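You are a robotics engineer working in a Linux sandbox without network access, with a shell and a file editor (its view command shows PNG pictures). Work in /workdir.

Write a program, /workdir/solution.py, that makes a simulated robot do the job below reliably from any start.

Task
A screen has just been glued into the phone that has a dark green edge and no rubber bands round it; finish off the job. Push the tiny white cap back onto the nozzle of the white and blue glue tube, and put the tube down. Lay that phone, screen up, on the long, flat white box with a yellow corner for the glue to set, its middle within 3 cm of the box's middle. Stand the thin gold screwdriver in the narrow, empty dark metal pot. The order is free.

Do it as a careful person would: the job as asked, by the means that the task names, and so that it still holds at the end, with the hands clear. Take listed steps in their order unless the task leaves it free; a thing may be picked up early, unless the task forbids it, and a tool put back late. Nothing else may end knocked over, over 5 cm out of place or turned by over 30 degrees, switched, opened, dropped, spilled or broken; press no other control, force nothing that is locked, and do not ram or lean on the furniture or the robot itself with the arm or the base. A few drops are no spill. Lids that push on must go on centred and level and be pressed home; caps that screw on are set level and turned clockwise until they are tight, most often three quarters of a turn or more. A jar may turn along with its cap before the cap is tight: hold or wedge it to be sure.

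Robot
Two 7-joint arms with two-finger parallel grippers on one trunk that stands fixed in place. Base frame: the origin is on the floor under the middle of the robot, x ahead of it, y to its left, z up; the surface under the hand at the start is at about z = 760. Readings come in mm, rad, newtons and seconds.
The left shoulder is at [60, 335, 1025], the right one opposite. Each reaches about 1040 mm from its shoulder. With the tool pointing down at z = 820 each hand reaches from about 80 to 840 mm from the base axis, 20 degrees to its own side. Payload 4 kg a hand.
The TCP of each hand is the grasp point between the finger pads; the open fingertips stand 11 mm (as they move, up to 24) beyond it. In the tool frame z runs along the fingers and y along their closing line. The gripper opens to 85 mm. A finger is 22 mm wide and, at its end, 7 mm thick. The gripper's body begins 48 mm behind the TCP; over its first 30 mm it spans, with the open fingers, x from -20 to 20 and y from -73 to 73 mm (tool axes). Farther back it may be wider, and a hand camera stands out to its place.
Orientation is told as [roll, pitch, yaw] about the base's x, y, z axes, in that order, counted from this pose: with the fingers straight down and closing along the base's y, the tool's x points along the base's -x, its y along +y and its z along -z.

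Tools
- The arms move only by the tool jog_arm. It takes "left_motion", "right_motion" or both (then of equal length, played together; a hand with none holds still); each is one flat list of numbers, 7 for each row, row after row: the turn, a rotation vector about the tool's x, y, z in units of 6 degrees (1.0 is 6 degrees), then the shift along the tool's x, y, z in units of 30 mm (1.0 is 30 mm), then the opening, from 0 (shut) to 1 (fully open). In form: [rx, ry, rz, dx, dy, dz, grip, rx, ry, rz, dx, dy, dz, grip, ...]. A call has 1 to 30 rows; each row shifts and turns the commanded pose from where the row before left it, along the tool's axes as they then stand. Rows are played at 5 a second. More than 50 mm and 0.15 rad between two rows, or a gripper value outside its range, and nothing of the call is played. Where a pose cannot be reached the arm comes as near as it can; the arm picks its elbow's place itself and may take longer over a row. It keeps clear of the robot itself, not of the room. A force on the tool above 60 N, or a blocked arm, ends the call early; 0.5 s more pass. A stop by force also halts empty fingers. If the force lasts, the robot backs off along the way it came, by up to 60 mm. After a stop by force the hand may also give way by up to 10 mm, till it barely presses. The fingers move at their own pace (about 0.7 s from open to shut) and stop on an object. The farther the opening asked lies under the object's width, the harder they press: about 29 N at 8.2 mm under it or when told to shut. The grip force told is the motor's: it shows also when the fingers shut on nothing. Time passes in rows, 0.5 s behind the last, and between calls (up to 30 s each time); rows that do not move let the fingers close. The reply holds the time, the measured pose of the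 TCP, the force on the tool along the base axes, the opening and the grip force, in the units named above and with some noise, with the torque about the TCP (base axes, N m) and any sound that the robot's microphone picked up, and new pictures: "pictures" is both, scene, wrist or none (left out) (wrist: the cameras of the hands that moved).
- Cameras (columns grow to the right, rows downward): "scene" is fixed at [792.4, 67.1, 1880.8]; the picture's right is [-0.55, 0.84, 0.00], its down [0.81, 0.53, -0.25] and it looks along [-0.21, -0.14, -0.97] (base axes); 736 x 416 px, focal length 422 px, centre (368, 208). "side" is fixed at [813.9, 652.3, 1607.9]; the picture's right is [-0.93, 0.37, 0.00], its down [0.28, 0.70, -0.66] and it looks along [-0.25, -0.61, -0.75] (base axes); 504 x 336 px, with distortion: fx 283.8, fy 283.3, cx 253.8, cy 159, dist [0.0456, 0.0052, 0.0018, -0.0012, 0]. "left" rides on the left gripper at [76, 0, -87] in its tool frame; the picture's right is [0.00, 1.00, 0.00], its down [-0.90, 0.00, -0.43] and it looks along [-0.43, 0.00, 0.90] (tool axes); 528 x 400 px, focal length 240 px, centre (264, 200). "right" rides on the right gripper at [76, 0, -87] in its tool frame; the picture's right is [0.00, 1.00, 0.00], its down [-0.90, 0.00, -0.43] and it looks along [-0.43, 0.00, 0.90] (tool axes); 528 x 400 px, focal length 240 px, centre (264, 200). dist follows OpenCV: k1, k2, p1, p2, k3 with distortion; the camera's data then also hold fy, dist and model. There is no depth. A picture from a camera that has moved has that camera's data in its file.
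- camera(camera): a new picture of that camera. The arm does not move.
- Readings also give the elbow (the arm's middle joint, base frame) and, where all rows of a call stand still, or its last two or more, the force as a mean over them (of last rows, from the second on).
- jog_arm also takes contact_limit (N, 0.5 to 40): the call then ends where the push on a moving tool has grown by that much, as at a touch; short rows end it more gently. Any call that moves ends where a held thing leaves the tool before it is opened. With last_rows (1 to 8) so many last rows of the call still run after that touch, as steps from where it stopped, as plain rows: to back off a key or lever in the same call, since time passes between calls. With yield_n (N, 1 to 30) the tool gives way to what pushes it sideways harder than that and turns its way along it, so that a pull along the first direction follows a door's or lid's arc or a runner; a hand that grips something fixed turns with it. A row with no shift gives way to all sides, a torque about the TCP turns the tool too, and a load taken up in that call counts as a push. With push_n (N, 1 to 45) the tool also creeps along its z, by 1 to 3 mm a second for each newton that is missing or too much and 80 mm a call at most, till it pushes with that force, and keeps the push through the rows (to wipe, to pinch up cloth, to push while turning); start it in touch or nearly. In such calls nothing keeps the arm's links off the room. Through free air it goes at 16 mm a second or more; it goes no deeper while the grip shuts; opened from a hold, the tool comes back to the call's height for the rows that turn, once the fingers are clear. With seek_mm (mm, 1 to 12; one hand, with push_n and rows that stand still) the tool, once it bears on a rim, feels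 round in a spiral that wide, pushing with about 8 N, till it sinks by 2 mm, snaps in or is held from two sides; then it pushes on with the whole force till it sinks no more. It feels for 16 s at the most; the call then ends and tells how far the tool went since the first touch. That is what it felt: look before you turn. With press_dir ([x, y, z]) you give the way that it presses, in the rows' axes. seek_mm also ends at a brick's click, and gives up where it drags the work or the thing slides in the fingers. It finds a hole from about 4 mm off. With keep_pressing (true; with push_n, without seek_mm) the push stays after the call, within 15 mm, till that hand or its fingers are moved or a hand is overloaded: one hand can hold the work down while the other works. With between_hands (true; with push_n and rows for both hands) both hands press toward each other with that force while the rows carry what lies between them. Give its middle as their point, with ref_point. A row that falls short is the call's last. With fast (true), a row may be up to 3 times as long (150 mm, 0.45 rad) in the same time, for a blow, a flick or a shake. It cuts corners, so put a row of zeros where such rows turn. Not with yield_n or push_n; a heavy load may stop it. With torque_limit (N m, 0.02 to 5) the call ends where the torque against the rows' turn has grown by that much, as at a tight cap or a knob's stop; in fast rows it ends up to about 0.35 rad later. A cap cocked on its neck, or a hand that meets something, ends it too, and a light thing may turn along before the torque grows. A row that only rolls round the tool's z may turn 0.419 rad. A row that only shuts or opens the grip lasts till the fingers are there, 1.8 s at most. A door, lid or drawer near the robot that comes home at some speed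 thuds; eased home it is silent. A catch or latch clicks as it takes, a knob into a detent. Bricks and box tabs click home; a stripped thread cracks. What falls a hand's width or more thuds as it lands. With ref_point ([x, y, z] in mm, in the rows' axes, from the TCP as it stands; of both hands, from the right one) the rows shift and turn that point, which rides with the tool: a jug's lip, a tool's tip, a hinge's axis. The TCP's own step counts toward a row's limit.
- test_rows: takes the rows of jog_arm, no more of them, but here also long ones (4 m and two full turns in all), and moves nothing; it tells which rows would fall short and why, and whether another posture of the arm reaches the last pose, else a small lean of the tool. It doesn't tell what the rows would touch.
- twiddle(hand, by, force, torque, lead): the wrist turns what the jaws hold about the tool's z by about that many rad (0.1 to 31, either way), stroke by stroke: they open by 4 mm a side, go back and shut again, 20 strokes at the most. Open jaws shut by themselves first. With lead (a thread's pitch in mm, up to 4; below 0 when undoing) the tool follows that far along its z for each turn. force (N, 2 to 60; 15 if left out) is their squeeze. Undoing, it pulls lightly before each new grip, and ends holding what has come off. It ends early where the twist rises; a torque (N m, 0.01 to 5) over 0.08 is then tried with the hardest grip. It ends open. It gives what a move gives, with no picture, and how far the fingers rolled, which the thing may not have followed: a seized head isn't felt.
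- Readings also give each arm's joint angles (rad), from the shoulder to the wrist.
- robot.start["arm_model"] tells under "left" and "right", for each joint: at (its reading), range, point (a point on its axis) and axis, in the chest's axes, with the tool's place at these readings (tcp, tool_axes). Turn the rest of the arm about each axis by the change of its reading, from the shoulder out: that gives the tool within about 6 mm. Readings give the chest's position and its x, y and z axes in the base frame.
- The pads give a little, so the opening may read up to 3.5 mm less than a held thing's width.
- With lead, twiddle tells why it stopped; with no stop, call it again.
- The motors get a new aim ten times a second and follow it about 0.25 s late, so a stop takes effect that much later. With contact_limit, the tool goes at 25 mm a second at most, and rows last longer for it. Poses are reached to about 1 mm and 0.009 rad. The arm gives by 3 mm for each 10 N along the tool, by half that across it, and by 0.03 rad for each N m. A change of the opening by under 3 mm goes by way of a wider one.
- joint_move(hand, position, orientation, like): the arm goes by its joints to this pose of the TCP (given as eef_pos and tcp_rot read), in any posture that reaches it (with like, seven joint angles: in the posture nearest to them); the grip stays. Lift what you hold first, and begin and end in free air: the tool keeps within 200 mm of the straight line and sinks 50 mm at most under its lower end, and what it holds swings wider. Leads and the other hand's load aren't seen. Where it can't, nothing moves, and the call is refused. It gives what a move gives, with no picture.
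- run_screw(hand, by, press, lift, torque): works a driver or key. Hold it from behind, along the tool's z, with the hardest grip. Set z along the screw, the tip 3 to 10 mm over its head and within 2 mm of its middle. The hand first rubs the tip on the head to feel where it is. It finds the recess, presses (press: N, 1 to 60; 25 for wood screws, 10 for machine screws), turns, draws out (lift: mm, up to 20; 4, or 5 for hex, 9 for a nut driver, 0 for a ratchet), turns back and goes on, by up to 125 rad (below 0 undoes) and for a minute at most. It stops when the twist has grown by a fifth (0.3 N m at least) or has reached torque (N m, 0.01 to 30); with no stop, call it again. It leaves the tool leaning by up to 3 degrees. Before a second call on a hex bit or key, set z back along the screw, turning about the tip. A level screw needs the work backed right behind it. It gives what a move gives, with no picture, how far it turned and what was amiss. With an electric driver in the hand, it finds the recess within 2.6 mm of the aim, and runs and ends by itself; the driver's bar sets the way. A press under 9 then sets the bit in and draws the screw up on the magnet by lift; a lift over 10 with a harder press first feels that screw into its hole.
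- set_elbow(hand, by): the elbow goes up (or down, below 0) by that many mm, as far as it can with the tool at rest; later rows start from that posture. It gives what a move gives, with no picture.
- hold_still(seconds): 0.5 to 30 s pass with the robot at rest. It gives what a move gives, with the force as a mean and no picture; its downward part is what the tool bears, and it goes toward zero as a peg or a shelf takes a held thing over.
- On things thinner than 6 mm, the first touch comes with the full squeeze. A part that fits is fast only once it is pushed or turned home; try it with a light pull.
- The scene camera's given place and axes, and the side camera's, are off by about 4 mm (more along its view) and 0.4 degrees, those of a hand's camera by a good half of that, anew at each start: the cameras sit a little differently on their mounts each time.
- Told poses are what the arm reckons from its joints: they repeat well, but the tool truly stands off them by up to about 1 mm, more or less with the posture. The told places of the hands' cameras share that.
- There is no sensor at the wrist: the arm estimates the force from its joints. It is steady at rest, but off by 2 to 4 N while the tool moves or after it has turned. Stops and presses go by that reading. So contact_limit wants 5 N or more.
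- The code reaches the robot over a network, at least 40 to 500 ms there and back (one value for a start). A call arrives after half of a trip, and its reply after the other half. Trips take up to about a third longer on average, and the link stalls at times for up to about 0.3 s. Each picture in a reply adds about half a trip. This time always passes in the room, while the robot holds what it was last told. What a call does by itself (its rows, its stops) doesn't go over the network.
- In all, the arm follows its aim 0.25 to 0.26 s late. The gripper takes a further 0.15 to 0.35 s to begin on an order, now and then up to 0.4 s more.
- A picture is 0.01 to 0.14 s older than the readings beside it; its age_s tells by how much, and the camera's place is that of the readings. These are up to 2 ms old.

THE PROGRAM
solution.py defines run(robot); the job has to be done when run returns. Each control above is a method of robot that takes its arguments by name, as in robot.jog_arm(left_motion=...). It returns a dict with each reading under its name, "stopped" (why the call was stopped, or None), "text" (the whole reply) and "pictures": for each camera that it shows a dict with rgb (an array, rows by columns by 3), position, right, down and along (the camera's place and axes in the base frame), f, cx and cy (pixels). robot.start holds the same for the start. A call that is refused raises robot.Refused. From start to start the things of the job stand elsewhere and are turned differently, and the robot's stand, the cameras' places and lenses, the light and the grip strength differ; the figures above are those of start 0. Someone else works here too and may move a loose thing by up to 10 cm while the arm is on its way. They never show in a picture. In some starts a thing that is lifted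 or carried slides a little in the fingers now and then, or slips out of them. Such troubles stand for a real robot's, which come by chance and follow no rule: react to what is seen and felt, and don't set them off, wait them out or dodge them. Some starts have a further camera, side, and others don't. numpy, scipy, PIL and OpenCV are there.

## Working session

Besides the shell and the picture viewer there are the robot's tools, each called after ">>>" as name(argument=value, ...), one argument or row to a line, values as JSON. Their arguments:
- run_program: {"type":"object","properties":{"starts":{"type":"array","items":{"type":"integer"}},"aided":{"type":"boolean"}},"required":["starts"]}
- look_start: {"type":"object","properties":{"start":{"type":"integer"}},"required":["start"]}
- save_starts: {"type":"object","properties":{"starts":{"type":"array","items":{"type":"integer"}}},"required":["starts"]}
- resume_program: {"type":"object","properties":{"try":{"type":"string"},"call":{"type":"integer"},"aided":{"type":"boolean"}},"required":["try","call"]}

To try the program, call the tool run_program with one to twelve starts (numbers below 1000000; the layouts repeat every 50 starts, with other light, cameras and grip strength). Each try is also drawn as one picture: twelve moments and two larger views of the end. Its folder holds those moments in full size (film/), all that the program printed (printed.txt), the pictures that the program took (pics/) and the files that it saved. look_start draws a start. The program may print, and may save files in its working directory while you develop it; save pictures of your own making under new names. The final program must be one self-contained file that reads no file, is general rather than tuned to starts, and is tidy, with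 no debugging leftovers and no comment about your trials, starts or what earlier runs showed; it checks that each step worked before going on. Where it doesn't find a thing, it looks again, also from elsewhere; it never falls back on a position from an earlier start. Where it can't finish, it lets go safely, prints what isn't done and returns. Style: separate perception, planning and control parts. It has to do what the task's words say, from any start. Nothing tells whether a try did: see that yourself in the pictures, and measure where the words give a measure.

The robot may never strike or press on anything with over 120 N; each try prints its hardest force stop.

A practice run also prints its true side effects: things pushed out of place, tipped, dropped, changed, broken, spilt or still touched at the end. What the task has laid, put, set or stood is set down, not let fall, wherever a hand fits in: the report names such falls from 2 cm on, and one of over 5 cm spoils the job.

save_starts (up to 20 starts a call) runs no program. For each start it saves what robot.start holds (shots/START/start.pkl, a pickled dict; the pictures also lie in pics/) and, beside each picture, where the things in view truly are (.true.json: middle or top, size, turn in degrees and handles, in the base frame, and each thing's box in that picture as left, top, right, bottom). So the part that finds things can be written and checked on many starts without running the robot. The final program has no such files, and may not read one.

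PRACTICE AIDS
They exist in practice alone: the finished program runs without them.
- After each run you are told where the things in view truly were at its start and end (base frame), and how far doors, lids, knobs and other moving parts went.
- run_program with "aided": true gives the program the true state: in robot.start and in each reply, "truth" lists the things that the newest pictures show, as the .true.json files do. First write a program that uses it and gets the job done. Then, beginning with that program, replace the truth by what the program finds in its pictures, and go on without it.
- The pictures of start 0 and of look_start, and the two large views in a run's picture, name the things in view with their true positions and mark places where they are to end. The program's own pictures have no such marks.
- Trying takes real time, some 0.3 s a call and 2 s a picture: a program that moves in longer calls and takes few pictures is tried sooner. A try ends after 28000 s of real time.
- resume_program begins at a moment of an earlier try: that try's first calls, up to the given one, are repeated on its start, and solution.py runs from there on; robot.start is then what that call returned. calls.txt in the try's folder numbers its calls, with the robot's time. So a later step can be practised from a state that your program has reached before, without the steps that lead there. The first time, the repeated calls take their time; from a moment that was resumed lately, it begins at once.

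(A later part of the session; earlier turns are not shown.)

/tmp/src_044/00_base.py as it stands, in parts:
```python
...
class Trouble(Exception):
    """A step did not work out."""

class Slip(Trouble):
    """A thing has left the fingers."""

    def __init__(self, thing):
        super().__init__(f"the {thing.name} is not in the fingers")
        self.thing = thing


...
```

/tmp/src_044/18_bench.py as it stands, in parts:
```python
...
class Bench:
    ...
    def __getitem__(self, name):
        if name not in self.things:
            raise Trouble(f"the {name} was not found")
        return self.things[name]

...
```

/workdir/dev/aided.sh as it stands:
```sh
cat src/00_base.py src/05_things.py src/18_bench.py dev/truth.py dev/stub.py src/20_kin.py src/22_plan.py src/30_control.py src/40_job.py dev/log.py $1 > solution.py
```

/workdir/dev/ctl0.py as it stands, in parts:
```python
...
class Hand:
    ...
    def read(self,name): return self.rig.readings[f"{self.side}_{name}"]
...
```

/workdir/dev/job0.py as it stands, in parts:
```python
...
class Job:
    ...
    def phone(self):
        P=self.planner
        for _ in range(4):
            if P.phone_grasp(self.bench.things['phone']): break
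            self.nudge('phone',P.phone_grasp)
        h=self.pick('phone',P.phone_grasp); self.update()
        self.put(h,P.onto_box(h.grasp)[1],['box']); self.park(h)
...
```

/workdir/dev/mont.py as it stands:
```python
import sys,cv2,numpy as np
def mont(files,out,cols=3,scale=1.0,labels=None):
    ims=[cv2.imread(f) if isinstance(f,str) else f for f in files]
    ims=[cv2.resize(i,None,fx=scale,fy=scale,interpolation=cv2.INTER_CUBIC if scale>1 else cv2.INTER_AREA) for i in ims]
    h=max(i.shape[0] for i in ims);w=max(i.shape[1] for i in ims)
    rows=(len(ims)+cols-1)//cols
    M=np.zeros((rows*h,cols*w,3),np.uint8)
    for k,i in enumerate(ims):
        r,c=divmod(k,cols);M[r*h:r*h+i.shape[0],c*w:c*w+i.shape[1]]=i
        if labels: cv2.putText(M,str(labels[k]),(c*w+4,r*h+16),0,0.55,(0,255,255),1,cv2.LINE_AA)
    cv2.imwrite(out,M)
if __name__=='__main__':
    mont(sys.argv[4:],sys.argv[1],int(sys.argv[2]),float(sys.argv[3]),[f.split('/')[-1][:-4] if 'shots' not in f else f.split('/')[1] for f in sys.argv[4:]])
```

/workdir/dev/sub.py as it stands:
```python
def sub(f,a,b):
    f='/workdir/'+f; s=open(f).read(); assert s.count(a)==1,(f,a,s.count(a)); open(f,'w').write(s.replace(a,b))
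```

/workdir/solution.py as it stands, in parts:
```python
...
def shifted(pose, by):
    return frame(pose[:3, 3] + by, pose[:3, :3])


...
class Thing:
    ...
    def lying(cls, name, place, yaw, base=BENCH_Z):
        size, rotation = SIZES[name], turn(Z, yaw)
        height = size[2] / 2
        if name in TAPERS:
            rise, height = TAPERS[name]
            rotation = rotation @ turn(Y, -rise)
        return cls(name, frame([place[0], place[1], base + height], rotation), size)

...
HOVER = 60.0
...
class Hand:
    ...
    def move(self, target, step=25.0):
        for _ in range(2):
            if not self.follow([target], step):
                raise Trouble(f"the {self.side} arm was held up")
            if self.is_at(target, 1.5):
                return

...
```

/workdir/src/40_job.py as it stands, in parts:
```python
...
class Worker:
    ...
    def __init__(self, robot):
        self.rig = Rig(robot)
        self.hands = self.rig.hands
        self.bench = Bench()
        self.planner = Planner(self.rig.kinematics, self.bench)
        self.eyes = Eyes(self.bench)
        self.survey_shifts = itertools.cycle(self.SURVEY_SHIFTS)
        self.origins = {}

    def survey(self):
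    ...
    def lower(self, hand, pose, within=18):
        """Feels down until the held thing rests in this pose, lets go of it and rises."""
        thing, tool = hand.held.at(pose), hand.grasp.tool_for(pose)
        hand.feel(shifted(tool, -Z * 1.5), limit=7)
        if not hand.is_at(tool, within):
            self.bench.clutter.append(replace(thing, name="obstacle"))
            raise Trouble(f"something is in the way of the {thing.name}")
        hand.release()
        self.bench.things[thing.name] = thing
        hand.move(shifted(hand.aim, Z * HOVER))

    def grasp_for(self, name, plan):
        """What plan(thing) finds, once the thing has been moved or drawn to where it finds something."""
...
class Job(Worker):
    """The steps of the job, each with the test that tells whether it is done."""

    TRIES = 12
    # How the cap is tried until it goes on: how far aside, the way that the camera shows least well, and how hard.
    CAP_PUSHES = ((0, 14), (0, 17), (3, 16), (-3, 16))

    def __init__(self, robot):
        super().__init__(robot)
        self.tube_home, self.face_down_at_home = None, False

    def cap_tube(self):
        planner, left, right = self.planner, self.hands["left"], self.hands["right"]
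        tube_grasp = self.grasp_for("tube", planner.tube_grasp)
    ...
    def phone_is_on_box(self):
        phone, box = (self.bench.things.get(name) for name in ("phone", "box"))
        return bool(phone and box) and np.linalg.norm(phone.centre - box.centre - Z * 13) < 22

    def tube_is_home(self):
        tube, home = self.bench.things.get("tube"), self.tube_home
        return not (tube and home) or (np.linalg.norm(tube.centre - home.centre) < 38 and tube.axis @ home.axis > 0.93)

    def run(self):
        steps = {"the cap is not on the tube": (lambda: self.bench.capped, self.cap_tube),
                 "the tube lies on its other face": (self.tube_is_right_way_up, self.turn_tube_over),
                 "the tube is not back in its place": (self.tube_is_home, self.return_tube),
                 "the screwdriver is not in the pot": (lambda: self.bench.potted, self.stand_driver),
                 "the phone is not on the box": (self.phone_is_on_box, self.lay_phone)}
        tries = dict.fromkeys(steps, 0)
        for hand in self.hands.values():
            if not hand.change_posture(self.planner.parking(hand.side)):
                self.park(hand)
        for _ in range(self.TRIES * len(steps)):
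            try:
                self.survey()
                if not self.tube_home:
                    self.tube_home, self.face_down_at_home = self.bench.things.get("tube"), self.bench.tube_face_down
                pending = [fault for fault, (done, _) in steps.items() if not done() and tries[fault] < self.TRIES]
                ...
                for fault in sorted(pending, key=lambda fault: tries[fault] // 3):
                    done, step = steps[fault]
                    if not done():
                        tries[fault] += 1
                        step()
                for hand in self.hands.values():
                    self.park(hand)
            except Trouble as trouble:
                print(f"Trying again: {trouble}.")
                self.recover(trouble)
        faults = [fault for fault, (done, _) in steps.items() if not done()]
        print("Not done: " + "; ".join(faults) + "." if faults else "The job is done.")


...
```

```bash
cd /workdir; python3 - <<'E'
import sys,cv2,json
sys.path.insert(0,'dev')
from mont import mont
r='runs/048_start91/pics/'
fs=['064_left','078_left','082_left','094_left','110_right','113_right','175_left','177_left','187_left','189_left','191_left','194_right']
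mont([cv2.imread(r+f+'.png') for f in fs],'/tmp/a.png',4,0.8,fs)
E
tail -42 runs/048_start91/calls.txt | tr '\n' ';'
```

```text
126 262.8 s jog_arm;127 265.6 s jog_arm;128 265.7 s camera;129 268.0 s jog_arm;130 268.1 s camera;131 270.8 s jog_arm;132 270.9 s camera;133 272.8 s jog_arm;134 276.6 s joint_move;135 279.5 s jog_arm;136 279.6 s camera;137 281.9 s jog_arm;138 282.0 s camera;139 284.6 s jog_arm;140 284.7 s camera;141 286.6 s jog_arm;142 290.5 s joint_move;143 304.3 s jog_arm;144 304.4 s camera;145 306.1 s jog_arm;146 306.3 s camera;147 308.7 s jog_arm;148 311.0 s jog_arm;149 313.1 s jog_arm;150 316.1 s jog_arm;151 317.2 s hold_still;152 321.9 s jog_arm;153 324.1 s jog_arm;154 327.5 s jog_arm;155 327.6 s camera;156 329.9 s jog_arm;157 330.0 s camera;158 332.5 s jog_arm;159 332.6 s camera;160 334.9 s jog_arm;161 338.3 s jog_arm;162 338.4 s camera;163 340.7 s jog_arm;164 340.9 s camera;165 343.3 s jog_arm;166 343.4 s camera;167 345.8 s jog_arm;
```

View /tmp/a.png

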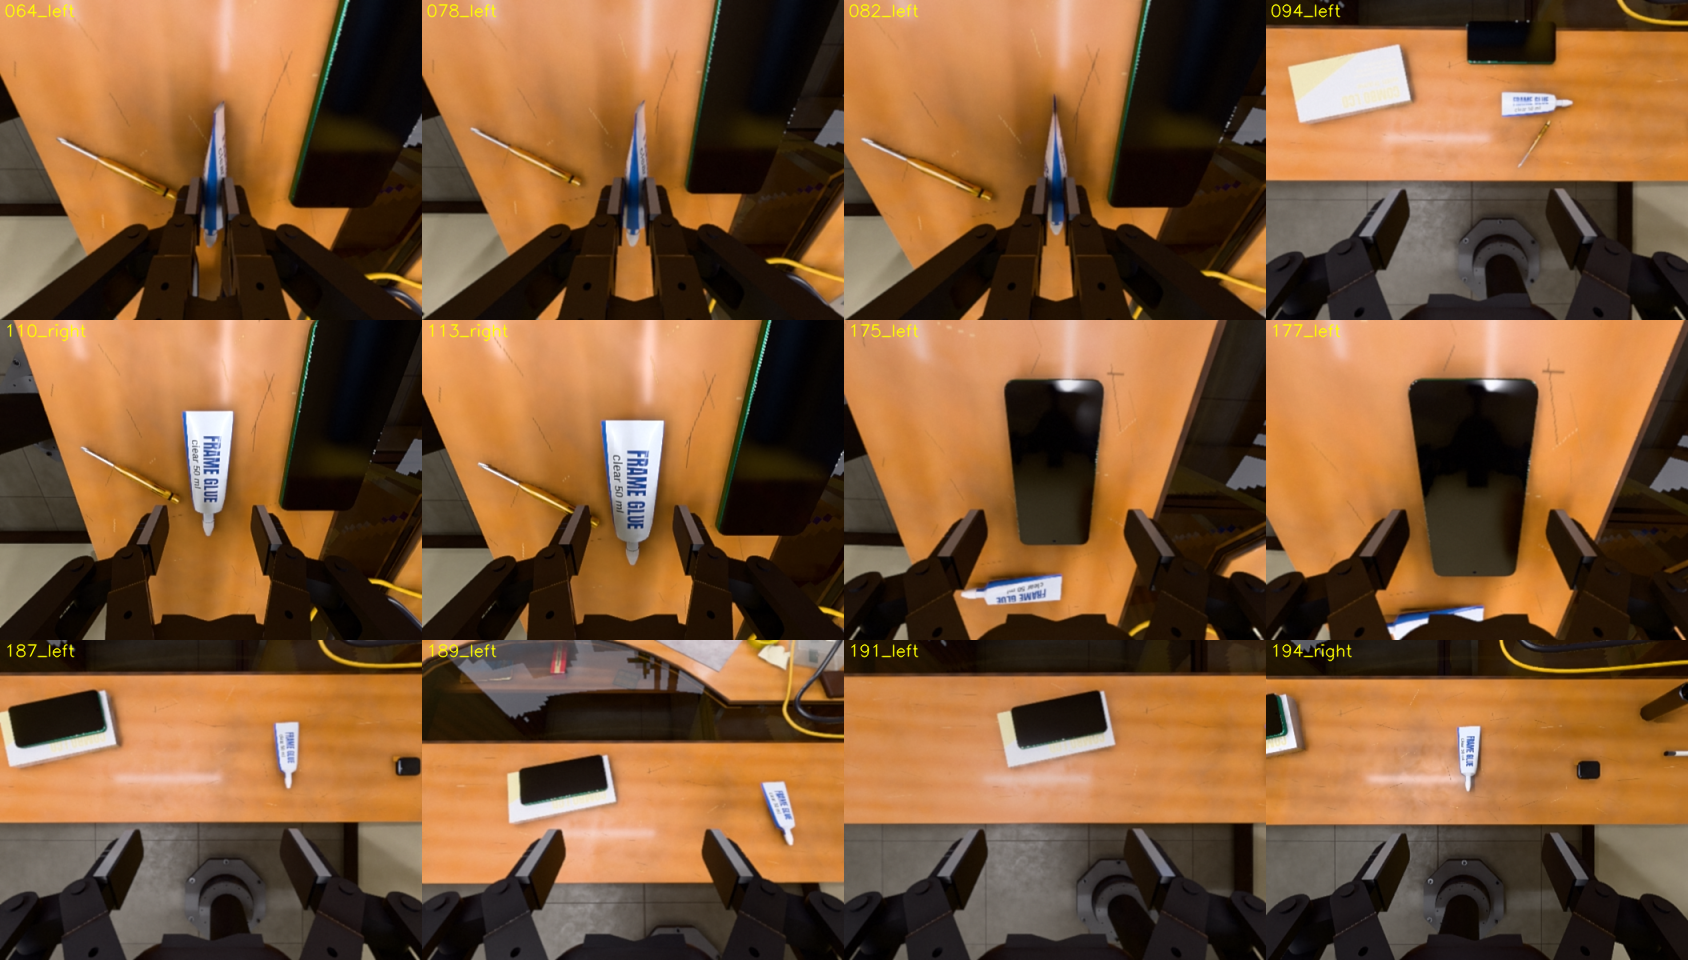

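```bash
cd /workdir; python3 - <<'E'
exec(open('dev/sub.py').read())
sub('src/40_job.py','''        self.origins = {}
''','''        # The things that have been picked up and not set down since, as they lay before.
        self.origins = {}
''')
sub('src/40_job.py','''        self.bench.things[thing.name] = thing
        hand.move(shifted(hand.aim, Z * HOVER))
''','''        self.bench.things[thing.name] = thing
        self.origins.pop(thing.name, None)
        hand.move(shifted(hand.aim, Z * HOVER))
''')
sub('src/40_job.py','''        return bool(phone and box) and np.linalg.norm(phone.centre - box.centre - Z * 13) < 22
''','''        if not (phone and box):
            return False
        return "phone" not in self.origins and np.linalg.norm(phone.centre - box.centre - Z * 13) < 22
''')
sub('src/40_job.py','''        return not (tube and home) or (np.linalg.norm(tube.centre - home.centre) < 38 and tube.axis @ home.axis > 0.93)
''','''        if not (tube and home):
            return True
        in_place = np.linalg.norm(tube.centre - home.centre) < 38 and tube.axis @ home.axis > 0.93
        return "tube" not in self.origins and in_place
''')
sub('src/40_job.py','''    """The steps of the job, each with the test that tells whether it is done."""
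''','''    """The steps of the job, each with the test that tells whether it is done.

    A phone or tube that has slipped into its place, rather than being set down there, is taken up and laid again.
    """
''')
sub('src/40_job.py','''"the phone is not on the box": (''','''"the phone is not laid on the box": (''')
E
sh dev/final.sh; cp solution.py /tmp/cand.py; cat > dev/h91b.py <<'E'


def run(robot):
    job = Job(robot)
    job.origins = {"phone": Thing.lying("phone", (700, 100), -np.pi / 2), "tube": Thing.lying("tube", (650, -61), np.pi)}
    job.run()
E
cat /tmp/cand.py dev/h91b.py > solution.py
```

```text
(no output)
```

>>> resume_program(
  try="048_start91",
  call=153,
)

```text
start 91: the program ran to its end; ended at 2320 s after 679 calls; force stops 0; side effects: none; picture: runs/049_start91/film.png
truly, at the start (base frame, mm): glue tube middle [650.0, -61.0, 768.0], turned -90.0 degrees; green phone middle [764.0, 68.0, 764.0], turned -90.0 degrees; screen box middle [686.0, 344.0, 769.0], turned 102.0 degrees; pentalobe screwdriver middle [586.0, 26.0, 764.0], turned -34.0 degrees; steel pot middle [727.0, -394.0, 795.0], turned 43.0 degrees; watch display middle [620.0, -280.0, 764.0], turned -90.0 degrees; glue cap middle [630.0, -150.0, 769.0], turned -90.0 degrees
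truly, at the end (base frame, mm): glue tube middle [651.0, -62.0, 768.0], turned -89.0 degrees; green phone middle [691.0, 345.0, 782.0], turned -78.0 degrees; screen box middle [686.0, 344.0, 769.0], turned 102.0 degrees; steel pot middle [727.0, -394.0, 795.0], turned 43.0 degrees; board brush middle [650.0, -499.0, 766.0], turned 0.0 degrees; watch display middle [620.0, -280.0, 764.0], turned -90.0 degrees; connector board middle [703.0, -609.0, 766.0], turned -6.0 degrees; camera parts box middle [700.0, -625.0, 772.0], turned -10.0 degrees; camera module middle [697.0, -641.0, 767.0], turned -14.0 degrees
truly, parts that move: solder sucker plunger slides from 0 (shut) to 24 (open) mm: -0 at the start, -0 to -0 on the way, -0 at the end
Trying again: the driver was not found.
Trying again: the driver was not found.
Trying again: the driver was not found.
Trying again: the phone is not in the fingers.
Trying again: the driver was not found.
Trying again: the driver was not found.
Trying again: the driver was not found.
Trying again: the driver was not found.
Trying again: the driver was not found.
Trying again: the driver was not found.
Trying again: the driver was not found.
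Trying again: the driver was not found.
Trying again: the driver was not found.
Not done: the screwdriver is not in the pot.
```

```bash
cd /workdir; cp /tmp/cand.py solution.py; python3 - <<'E'
import sys,cv2,json
sys.path.insert(0,'dev')
from mont import mont
r='runs/044_start49/pics/'
fs=['078_right','080_right','088_right','091_right','118_right','126_right','128_right','155_right','157_right','165_right','167_right','170_right']
mont([cv2.imread(r+f+'.png') for f in fs],'/tmp/a.png',4,0.85,fs)
E
```

```text
(no output)
```

View /tmp/a.png

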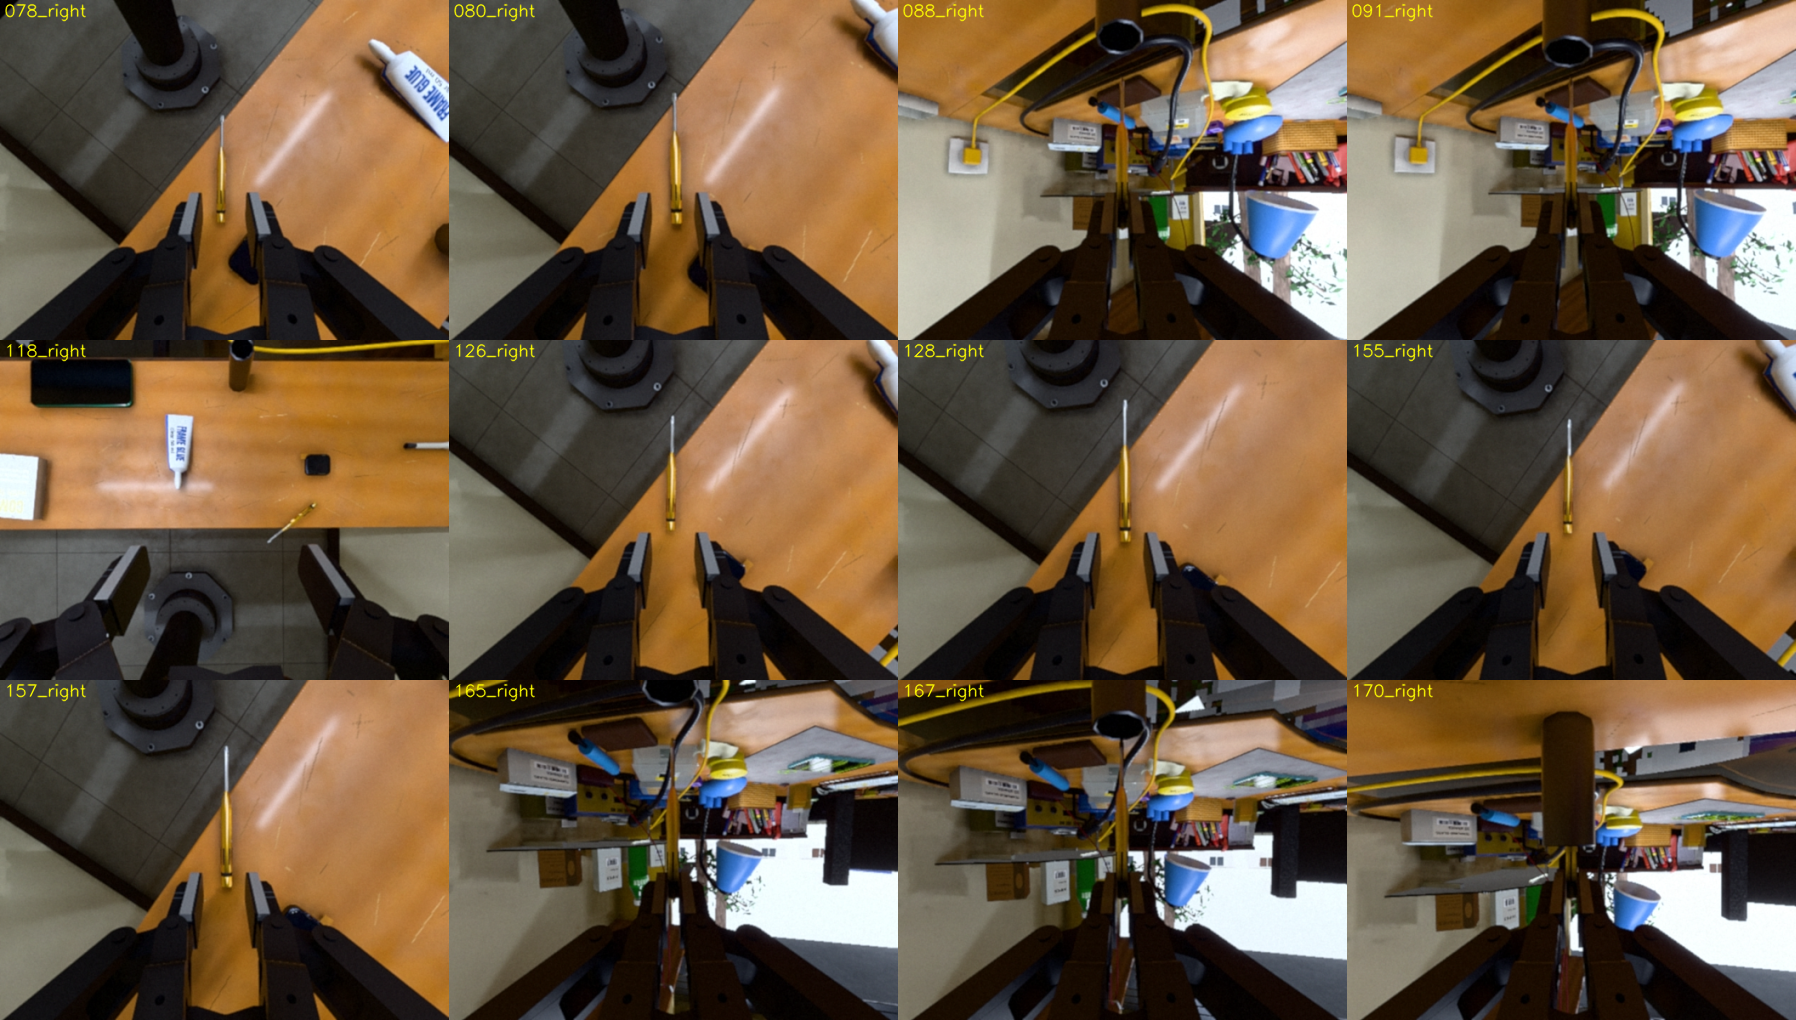

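```bash
cd /workdir; grep -n "potted\|driver_is_in" src/*.py; grep -n "def driver_is_in" -A28 src/12_eyes.py; grep -n "    def survey" -A48 src/12_eyes.py; python3 - <<'E'
import sys,cv2,json,glob
sys.path.insert(0,'dev')
from mont import mont
fs=sorted(glob.glob('runs/049_start91/pics/*right.png'),key=lambda f:int(f.split('/')[-1].split('_')[0]))
fs=fs[1:4]+fs[-9:]
mont([cv2.imread(f) for f in fs],'/tmp/a.png',4,0.8,[f.split('/')[-1] for f in fs])
E
```

```text
src/12_eyes.py:182:def driver_is_in(pot, views):
src/12_eyes.py:276:            if {"cap": bench.capped, "driver": bench.potted}.get(name) or not (thing := self.find(name, views, things)):
src/18_bench.py:8:    potted: bool = False
src/18_bench.py:19:        stowed = {"cap": self.capped, "driver": self.potted}
src/18_bench.py:24:        if self.potted and "pot" in self.things:
src/40_job.py:273:        self.bench.potted = driver_is_in(self.bench["pot"], [self.look(hand)])
src/40_job.py:329:                 "the screwdriver is not in the pot": (lambda: self.bench.potted, self.stand_driver),
182:def driver_is_in(pot, views):
183-    """Whether a handle, as warm in colour as gold or wood, leans out of the pot in some direction."""
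184-    foot = pot.centre - Z * pot.size[2] / 2
185-    handles = [foot + Z * POT_FLOOR + np.outer(range(76, 98), unit(Z + heading(yaw) * slope)) - heading(yaw) * back
186-               for yaw in np.radians(range(0, 360, 15))
187-               for slope, back in ((0.05, 0), (0.15, 0), (0.25, 6), (0.33, 12))]
188-    NOTE("in", pot, max(cue_at(views, "gold", handle) + cue_at(views, "wood", handle) for handle in handles), 0)
189-    return max(cue_at(views, "gold", handle) + cue_at(views, "wood", handle) for handle in handles) > 0.4
190-
191-
192-class Eyes:
193-    """Finds the things in pictures and keeps the Bench up to date with what a survey shows."""
194-
195-    # The yaws, in degrees, at which each thing is looked for.
196-    YAWS = {"box": range(0, 180, 5), "phone": range(0, 180, 5), "tube": range(0, 360, 8), "pot": [0],
197-            "driver": range(0, 360, 4), "cap": [0]}
198-    # The least agreement of its marks, and the least quality of its outline, at which a thing counts as seen.
199-    LEAST = {"box": (0.45, 0.2), "phone": (0.45, 0.2), "tube": (0.45, 0.2), "pot": (0.45, 0.15),
200-             "driver": (0.48, 0.1), "cap": (0.65, 0.17)}
201-    # What each thing may have come to lie on.
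202-    SUPPORTS = {"phone": "box", "tube": "phone", "driver": "phone", "cap": "phone"}
203-
204-    def __init__(self, bench):
205-        self.bench = bench
206-        self.mount_errors = {}
207-        self.disagreement = np.zeros(3)
208-        self.misses = []
209-
210-    def view(self, side, picture, tool, gap=FULL_GAP):
267:    def survey(self, shots):
268-        """Finds everything anew. The shots of each side are pictures, with the poses of the wide open hand."""
269-        if not self.mount_errors:
270-            self.calibrate(shots)
271-        views = [self.view(side, *shot).moved(-OUTWARD[side] * self.disagreement / 2)
272-                 for side in SIDES for shot in shots[side]]
273-        self.find_near_edge(views)
274-        bench, things = self.bench, {}
275-        for name in self.YAWS:
276-            if {"cap": bench.capped, "driver": bench.potted}.get(name) or not (thing := self.find(name, views, things)):
277-                continue
278-            if name == "phone" and "box" in things and things["box"].distance(thing.points()).min() < 15:
279-                things["box"] = partly_hidden(things["box"], [view.without([thing]) for view in views])
280-                thing = self.find(name, views, things) or thing
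281-            if name == "tube":
282-                bench.capped = cap_is_on(thing, views, bench.capped)
283-                bench.tube_face_down = lies_face_down(thing, views)
284-            things[name] = thing
285-        bench.things = things
286-        bench.clutter = [box for _, box in self.chart(views, things).patches(1)
287-                         if max(box.size) > 28 and min(box.size) > 10]
288-
289-    def was_missed(self, thing):
290-        """Whether a close look has once failed to find the thing at this place."""
291-        return any(miss.name == thing.name and np.linalg.norm(miss.centre - thing.centre) < 15 for miss in self.misses)
292-
293-    def is_gone(self, thing):
294-        """Whether to believe a close look that does not show the thing.
295-
296-        A survey that has found it there again after such a doubt has the last word.
297-        """
298-        first_doubt = not self.was_missed(thing)
299-        self.misses.append(thing)
300-        return first_doubt
301-
302-    def find_again(self, thing, view):
303-        """The thing as it now lies if a close look shows it about where it was, else None.
304-
305-        Against the dark glass, the phone does not show well enough to tell.
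306-        """
307-        if thing.name == "phone" and not self.bench.is_on_wood(thing):
308-            return thing
309-        reach, middle = thing.size[0] / 2, thing.centre[:2]
310-        chart = Chart([view], middle - 2 * reach - 20, middle + 2 * reach + 20, self.bench.near_edge)
311-        away = np.linalg.norm(chart.places - middle, axis=2)
312-        base = thing.centre[2] - thing.resting(middle, 0).centre[2]
313-        bias = np.where(away < reach, -0.002 * away - 0.12 * (away > 12), -1)
314-        place, _, agreement = next(chart.candidates(thing.name, thing.yaw + np.radians([0, -4, 4]), [base], bias))
315-        if np.linalg.norm(place - middle) > 12 or agreement < self.LEAST[thing.name][0]:
```

View /tmp/a.png

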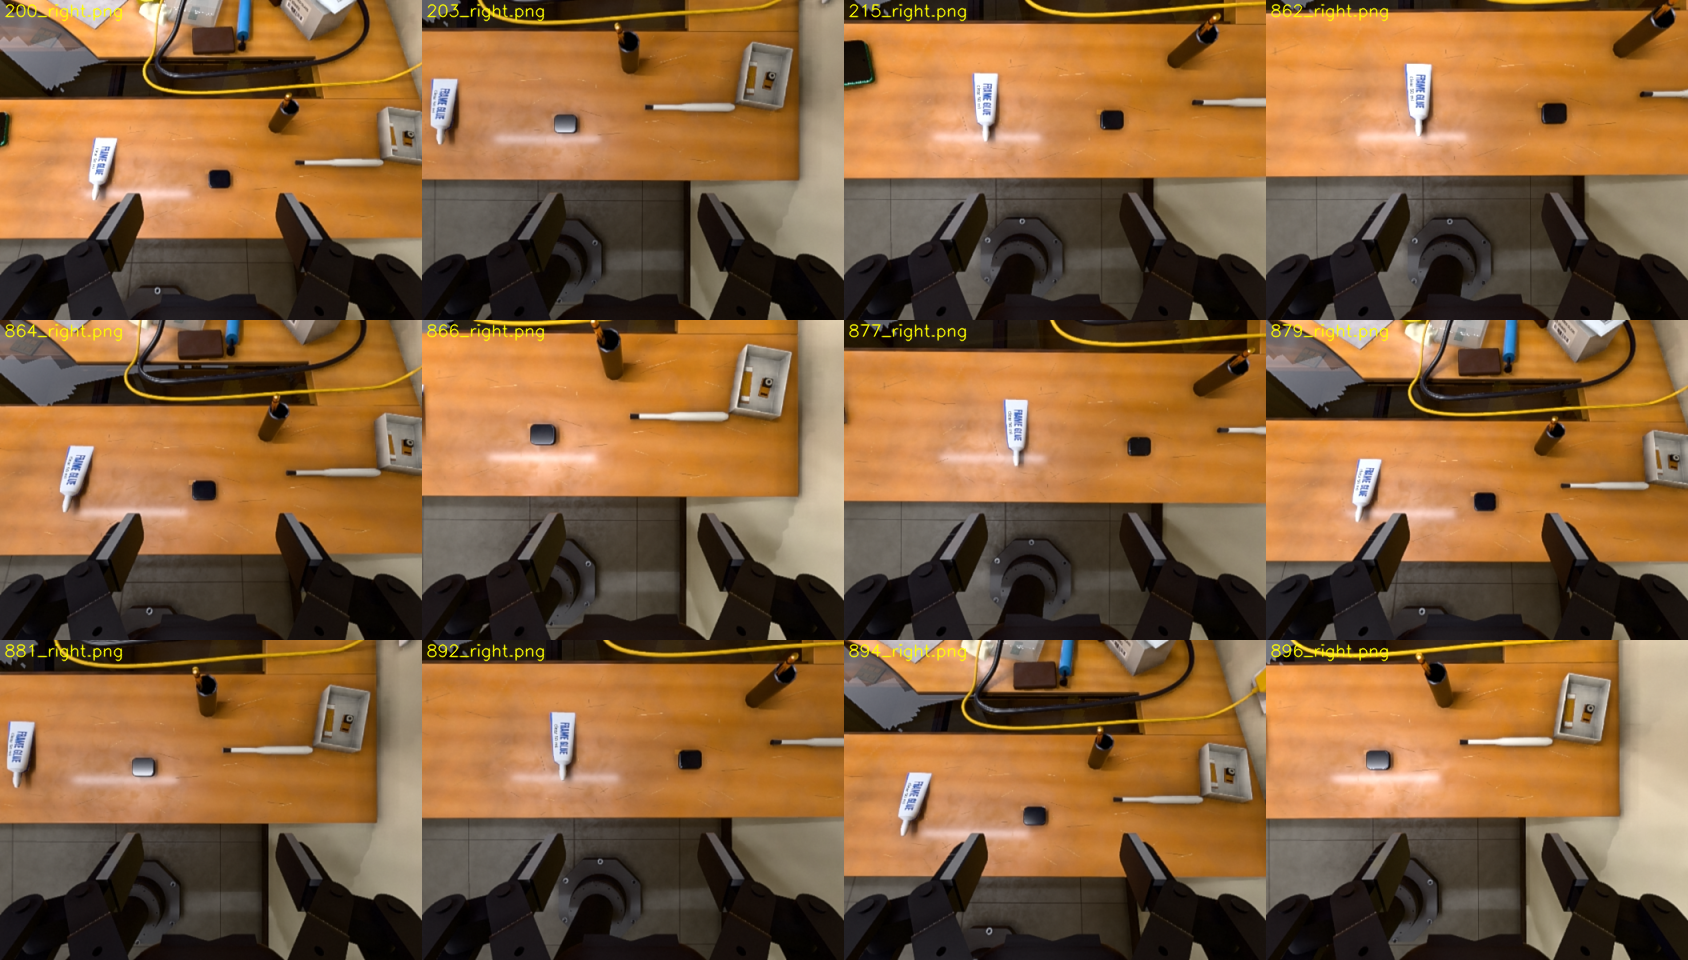

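```bash
cd /workdir; python3 - <<'E'
exec(open('dev/sub.py').read())
sub('src/00_base.py','''class Slip(Trouble):
''','''class NotFound(Trouble):
    """No survey has shown a thing."""


class Slip(Trouble):
''')
sub('src/18_bench.py','''raise Trouble(f"the {name} was not found")''','''raise NotFound(f"the {name} was not found")''')
sub('src/40_job.py','''        tries = dict.fromkeys(steps, 0)
''','''        tries, fault = dict.fromkeys(steps, 0), next(iter(steps))
''')
sub('src/40_job.py','''                print(f"Trying again: {trouble}.")
''','''                print(f"Trying again: {trouble}.")
                # A thing that is not found has been looked for from several places already.
                tries[fault] += 2 * isinstance(trouble, NotFound)
''')
E
sh dev/final.sh; python3 -m pyflakes solution.py 2>/dev/null; awk 'length>120' solution.py; grep -n "NOTE\|truth\|open(" solution.py; cp solution.py dev/solution_050.py; rm -rf /tmp/src_050; cp -r src /tmp/src_050
(timeout 100 python3 dev/fuzz.py "range(0,3)" tf & timeout 100 python3 dev/fuzz.py "range(6,10)" mcp; wait); diff dev/solution_044.py solution.py | grep -c '^[<>]'
```

```text
0 ok 7s t t t c t d d p ['the tube is not in the fingers.x1'] ['slip tube d147 y-100 yaw-138'] 
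6 ok 9s t c t c t d p p p ['the cap is not in the fingers.x1', 'the phone is not where it was.x1', 'the phone is not in the fingers.x1'] ['slip cap d156 y-155 yaw-4', 'moved d161 x730 y87', 'slip phone d163 y397 yaw26'] 
1 ok 6s t c t d d push-p p ['the tube is not in the fingers.x1'] ['slip tube d149 y-114 yaw-146'] 
2 ok 22s t t t c t d d p ['the tube is not in the fingers.x1'] ['slip tube d172 y-149 yaw-122'] 
103
```

```bash
cd /workdir; nproc; (timeout 900 python3 dev/fuzz.py "[7]" mcp > /tmp/fz7.txt 2>&1 &) ; sleep 1; echo started
```

```text
2
started
```

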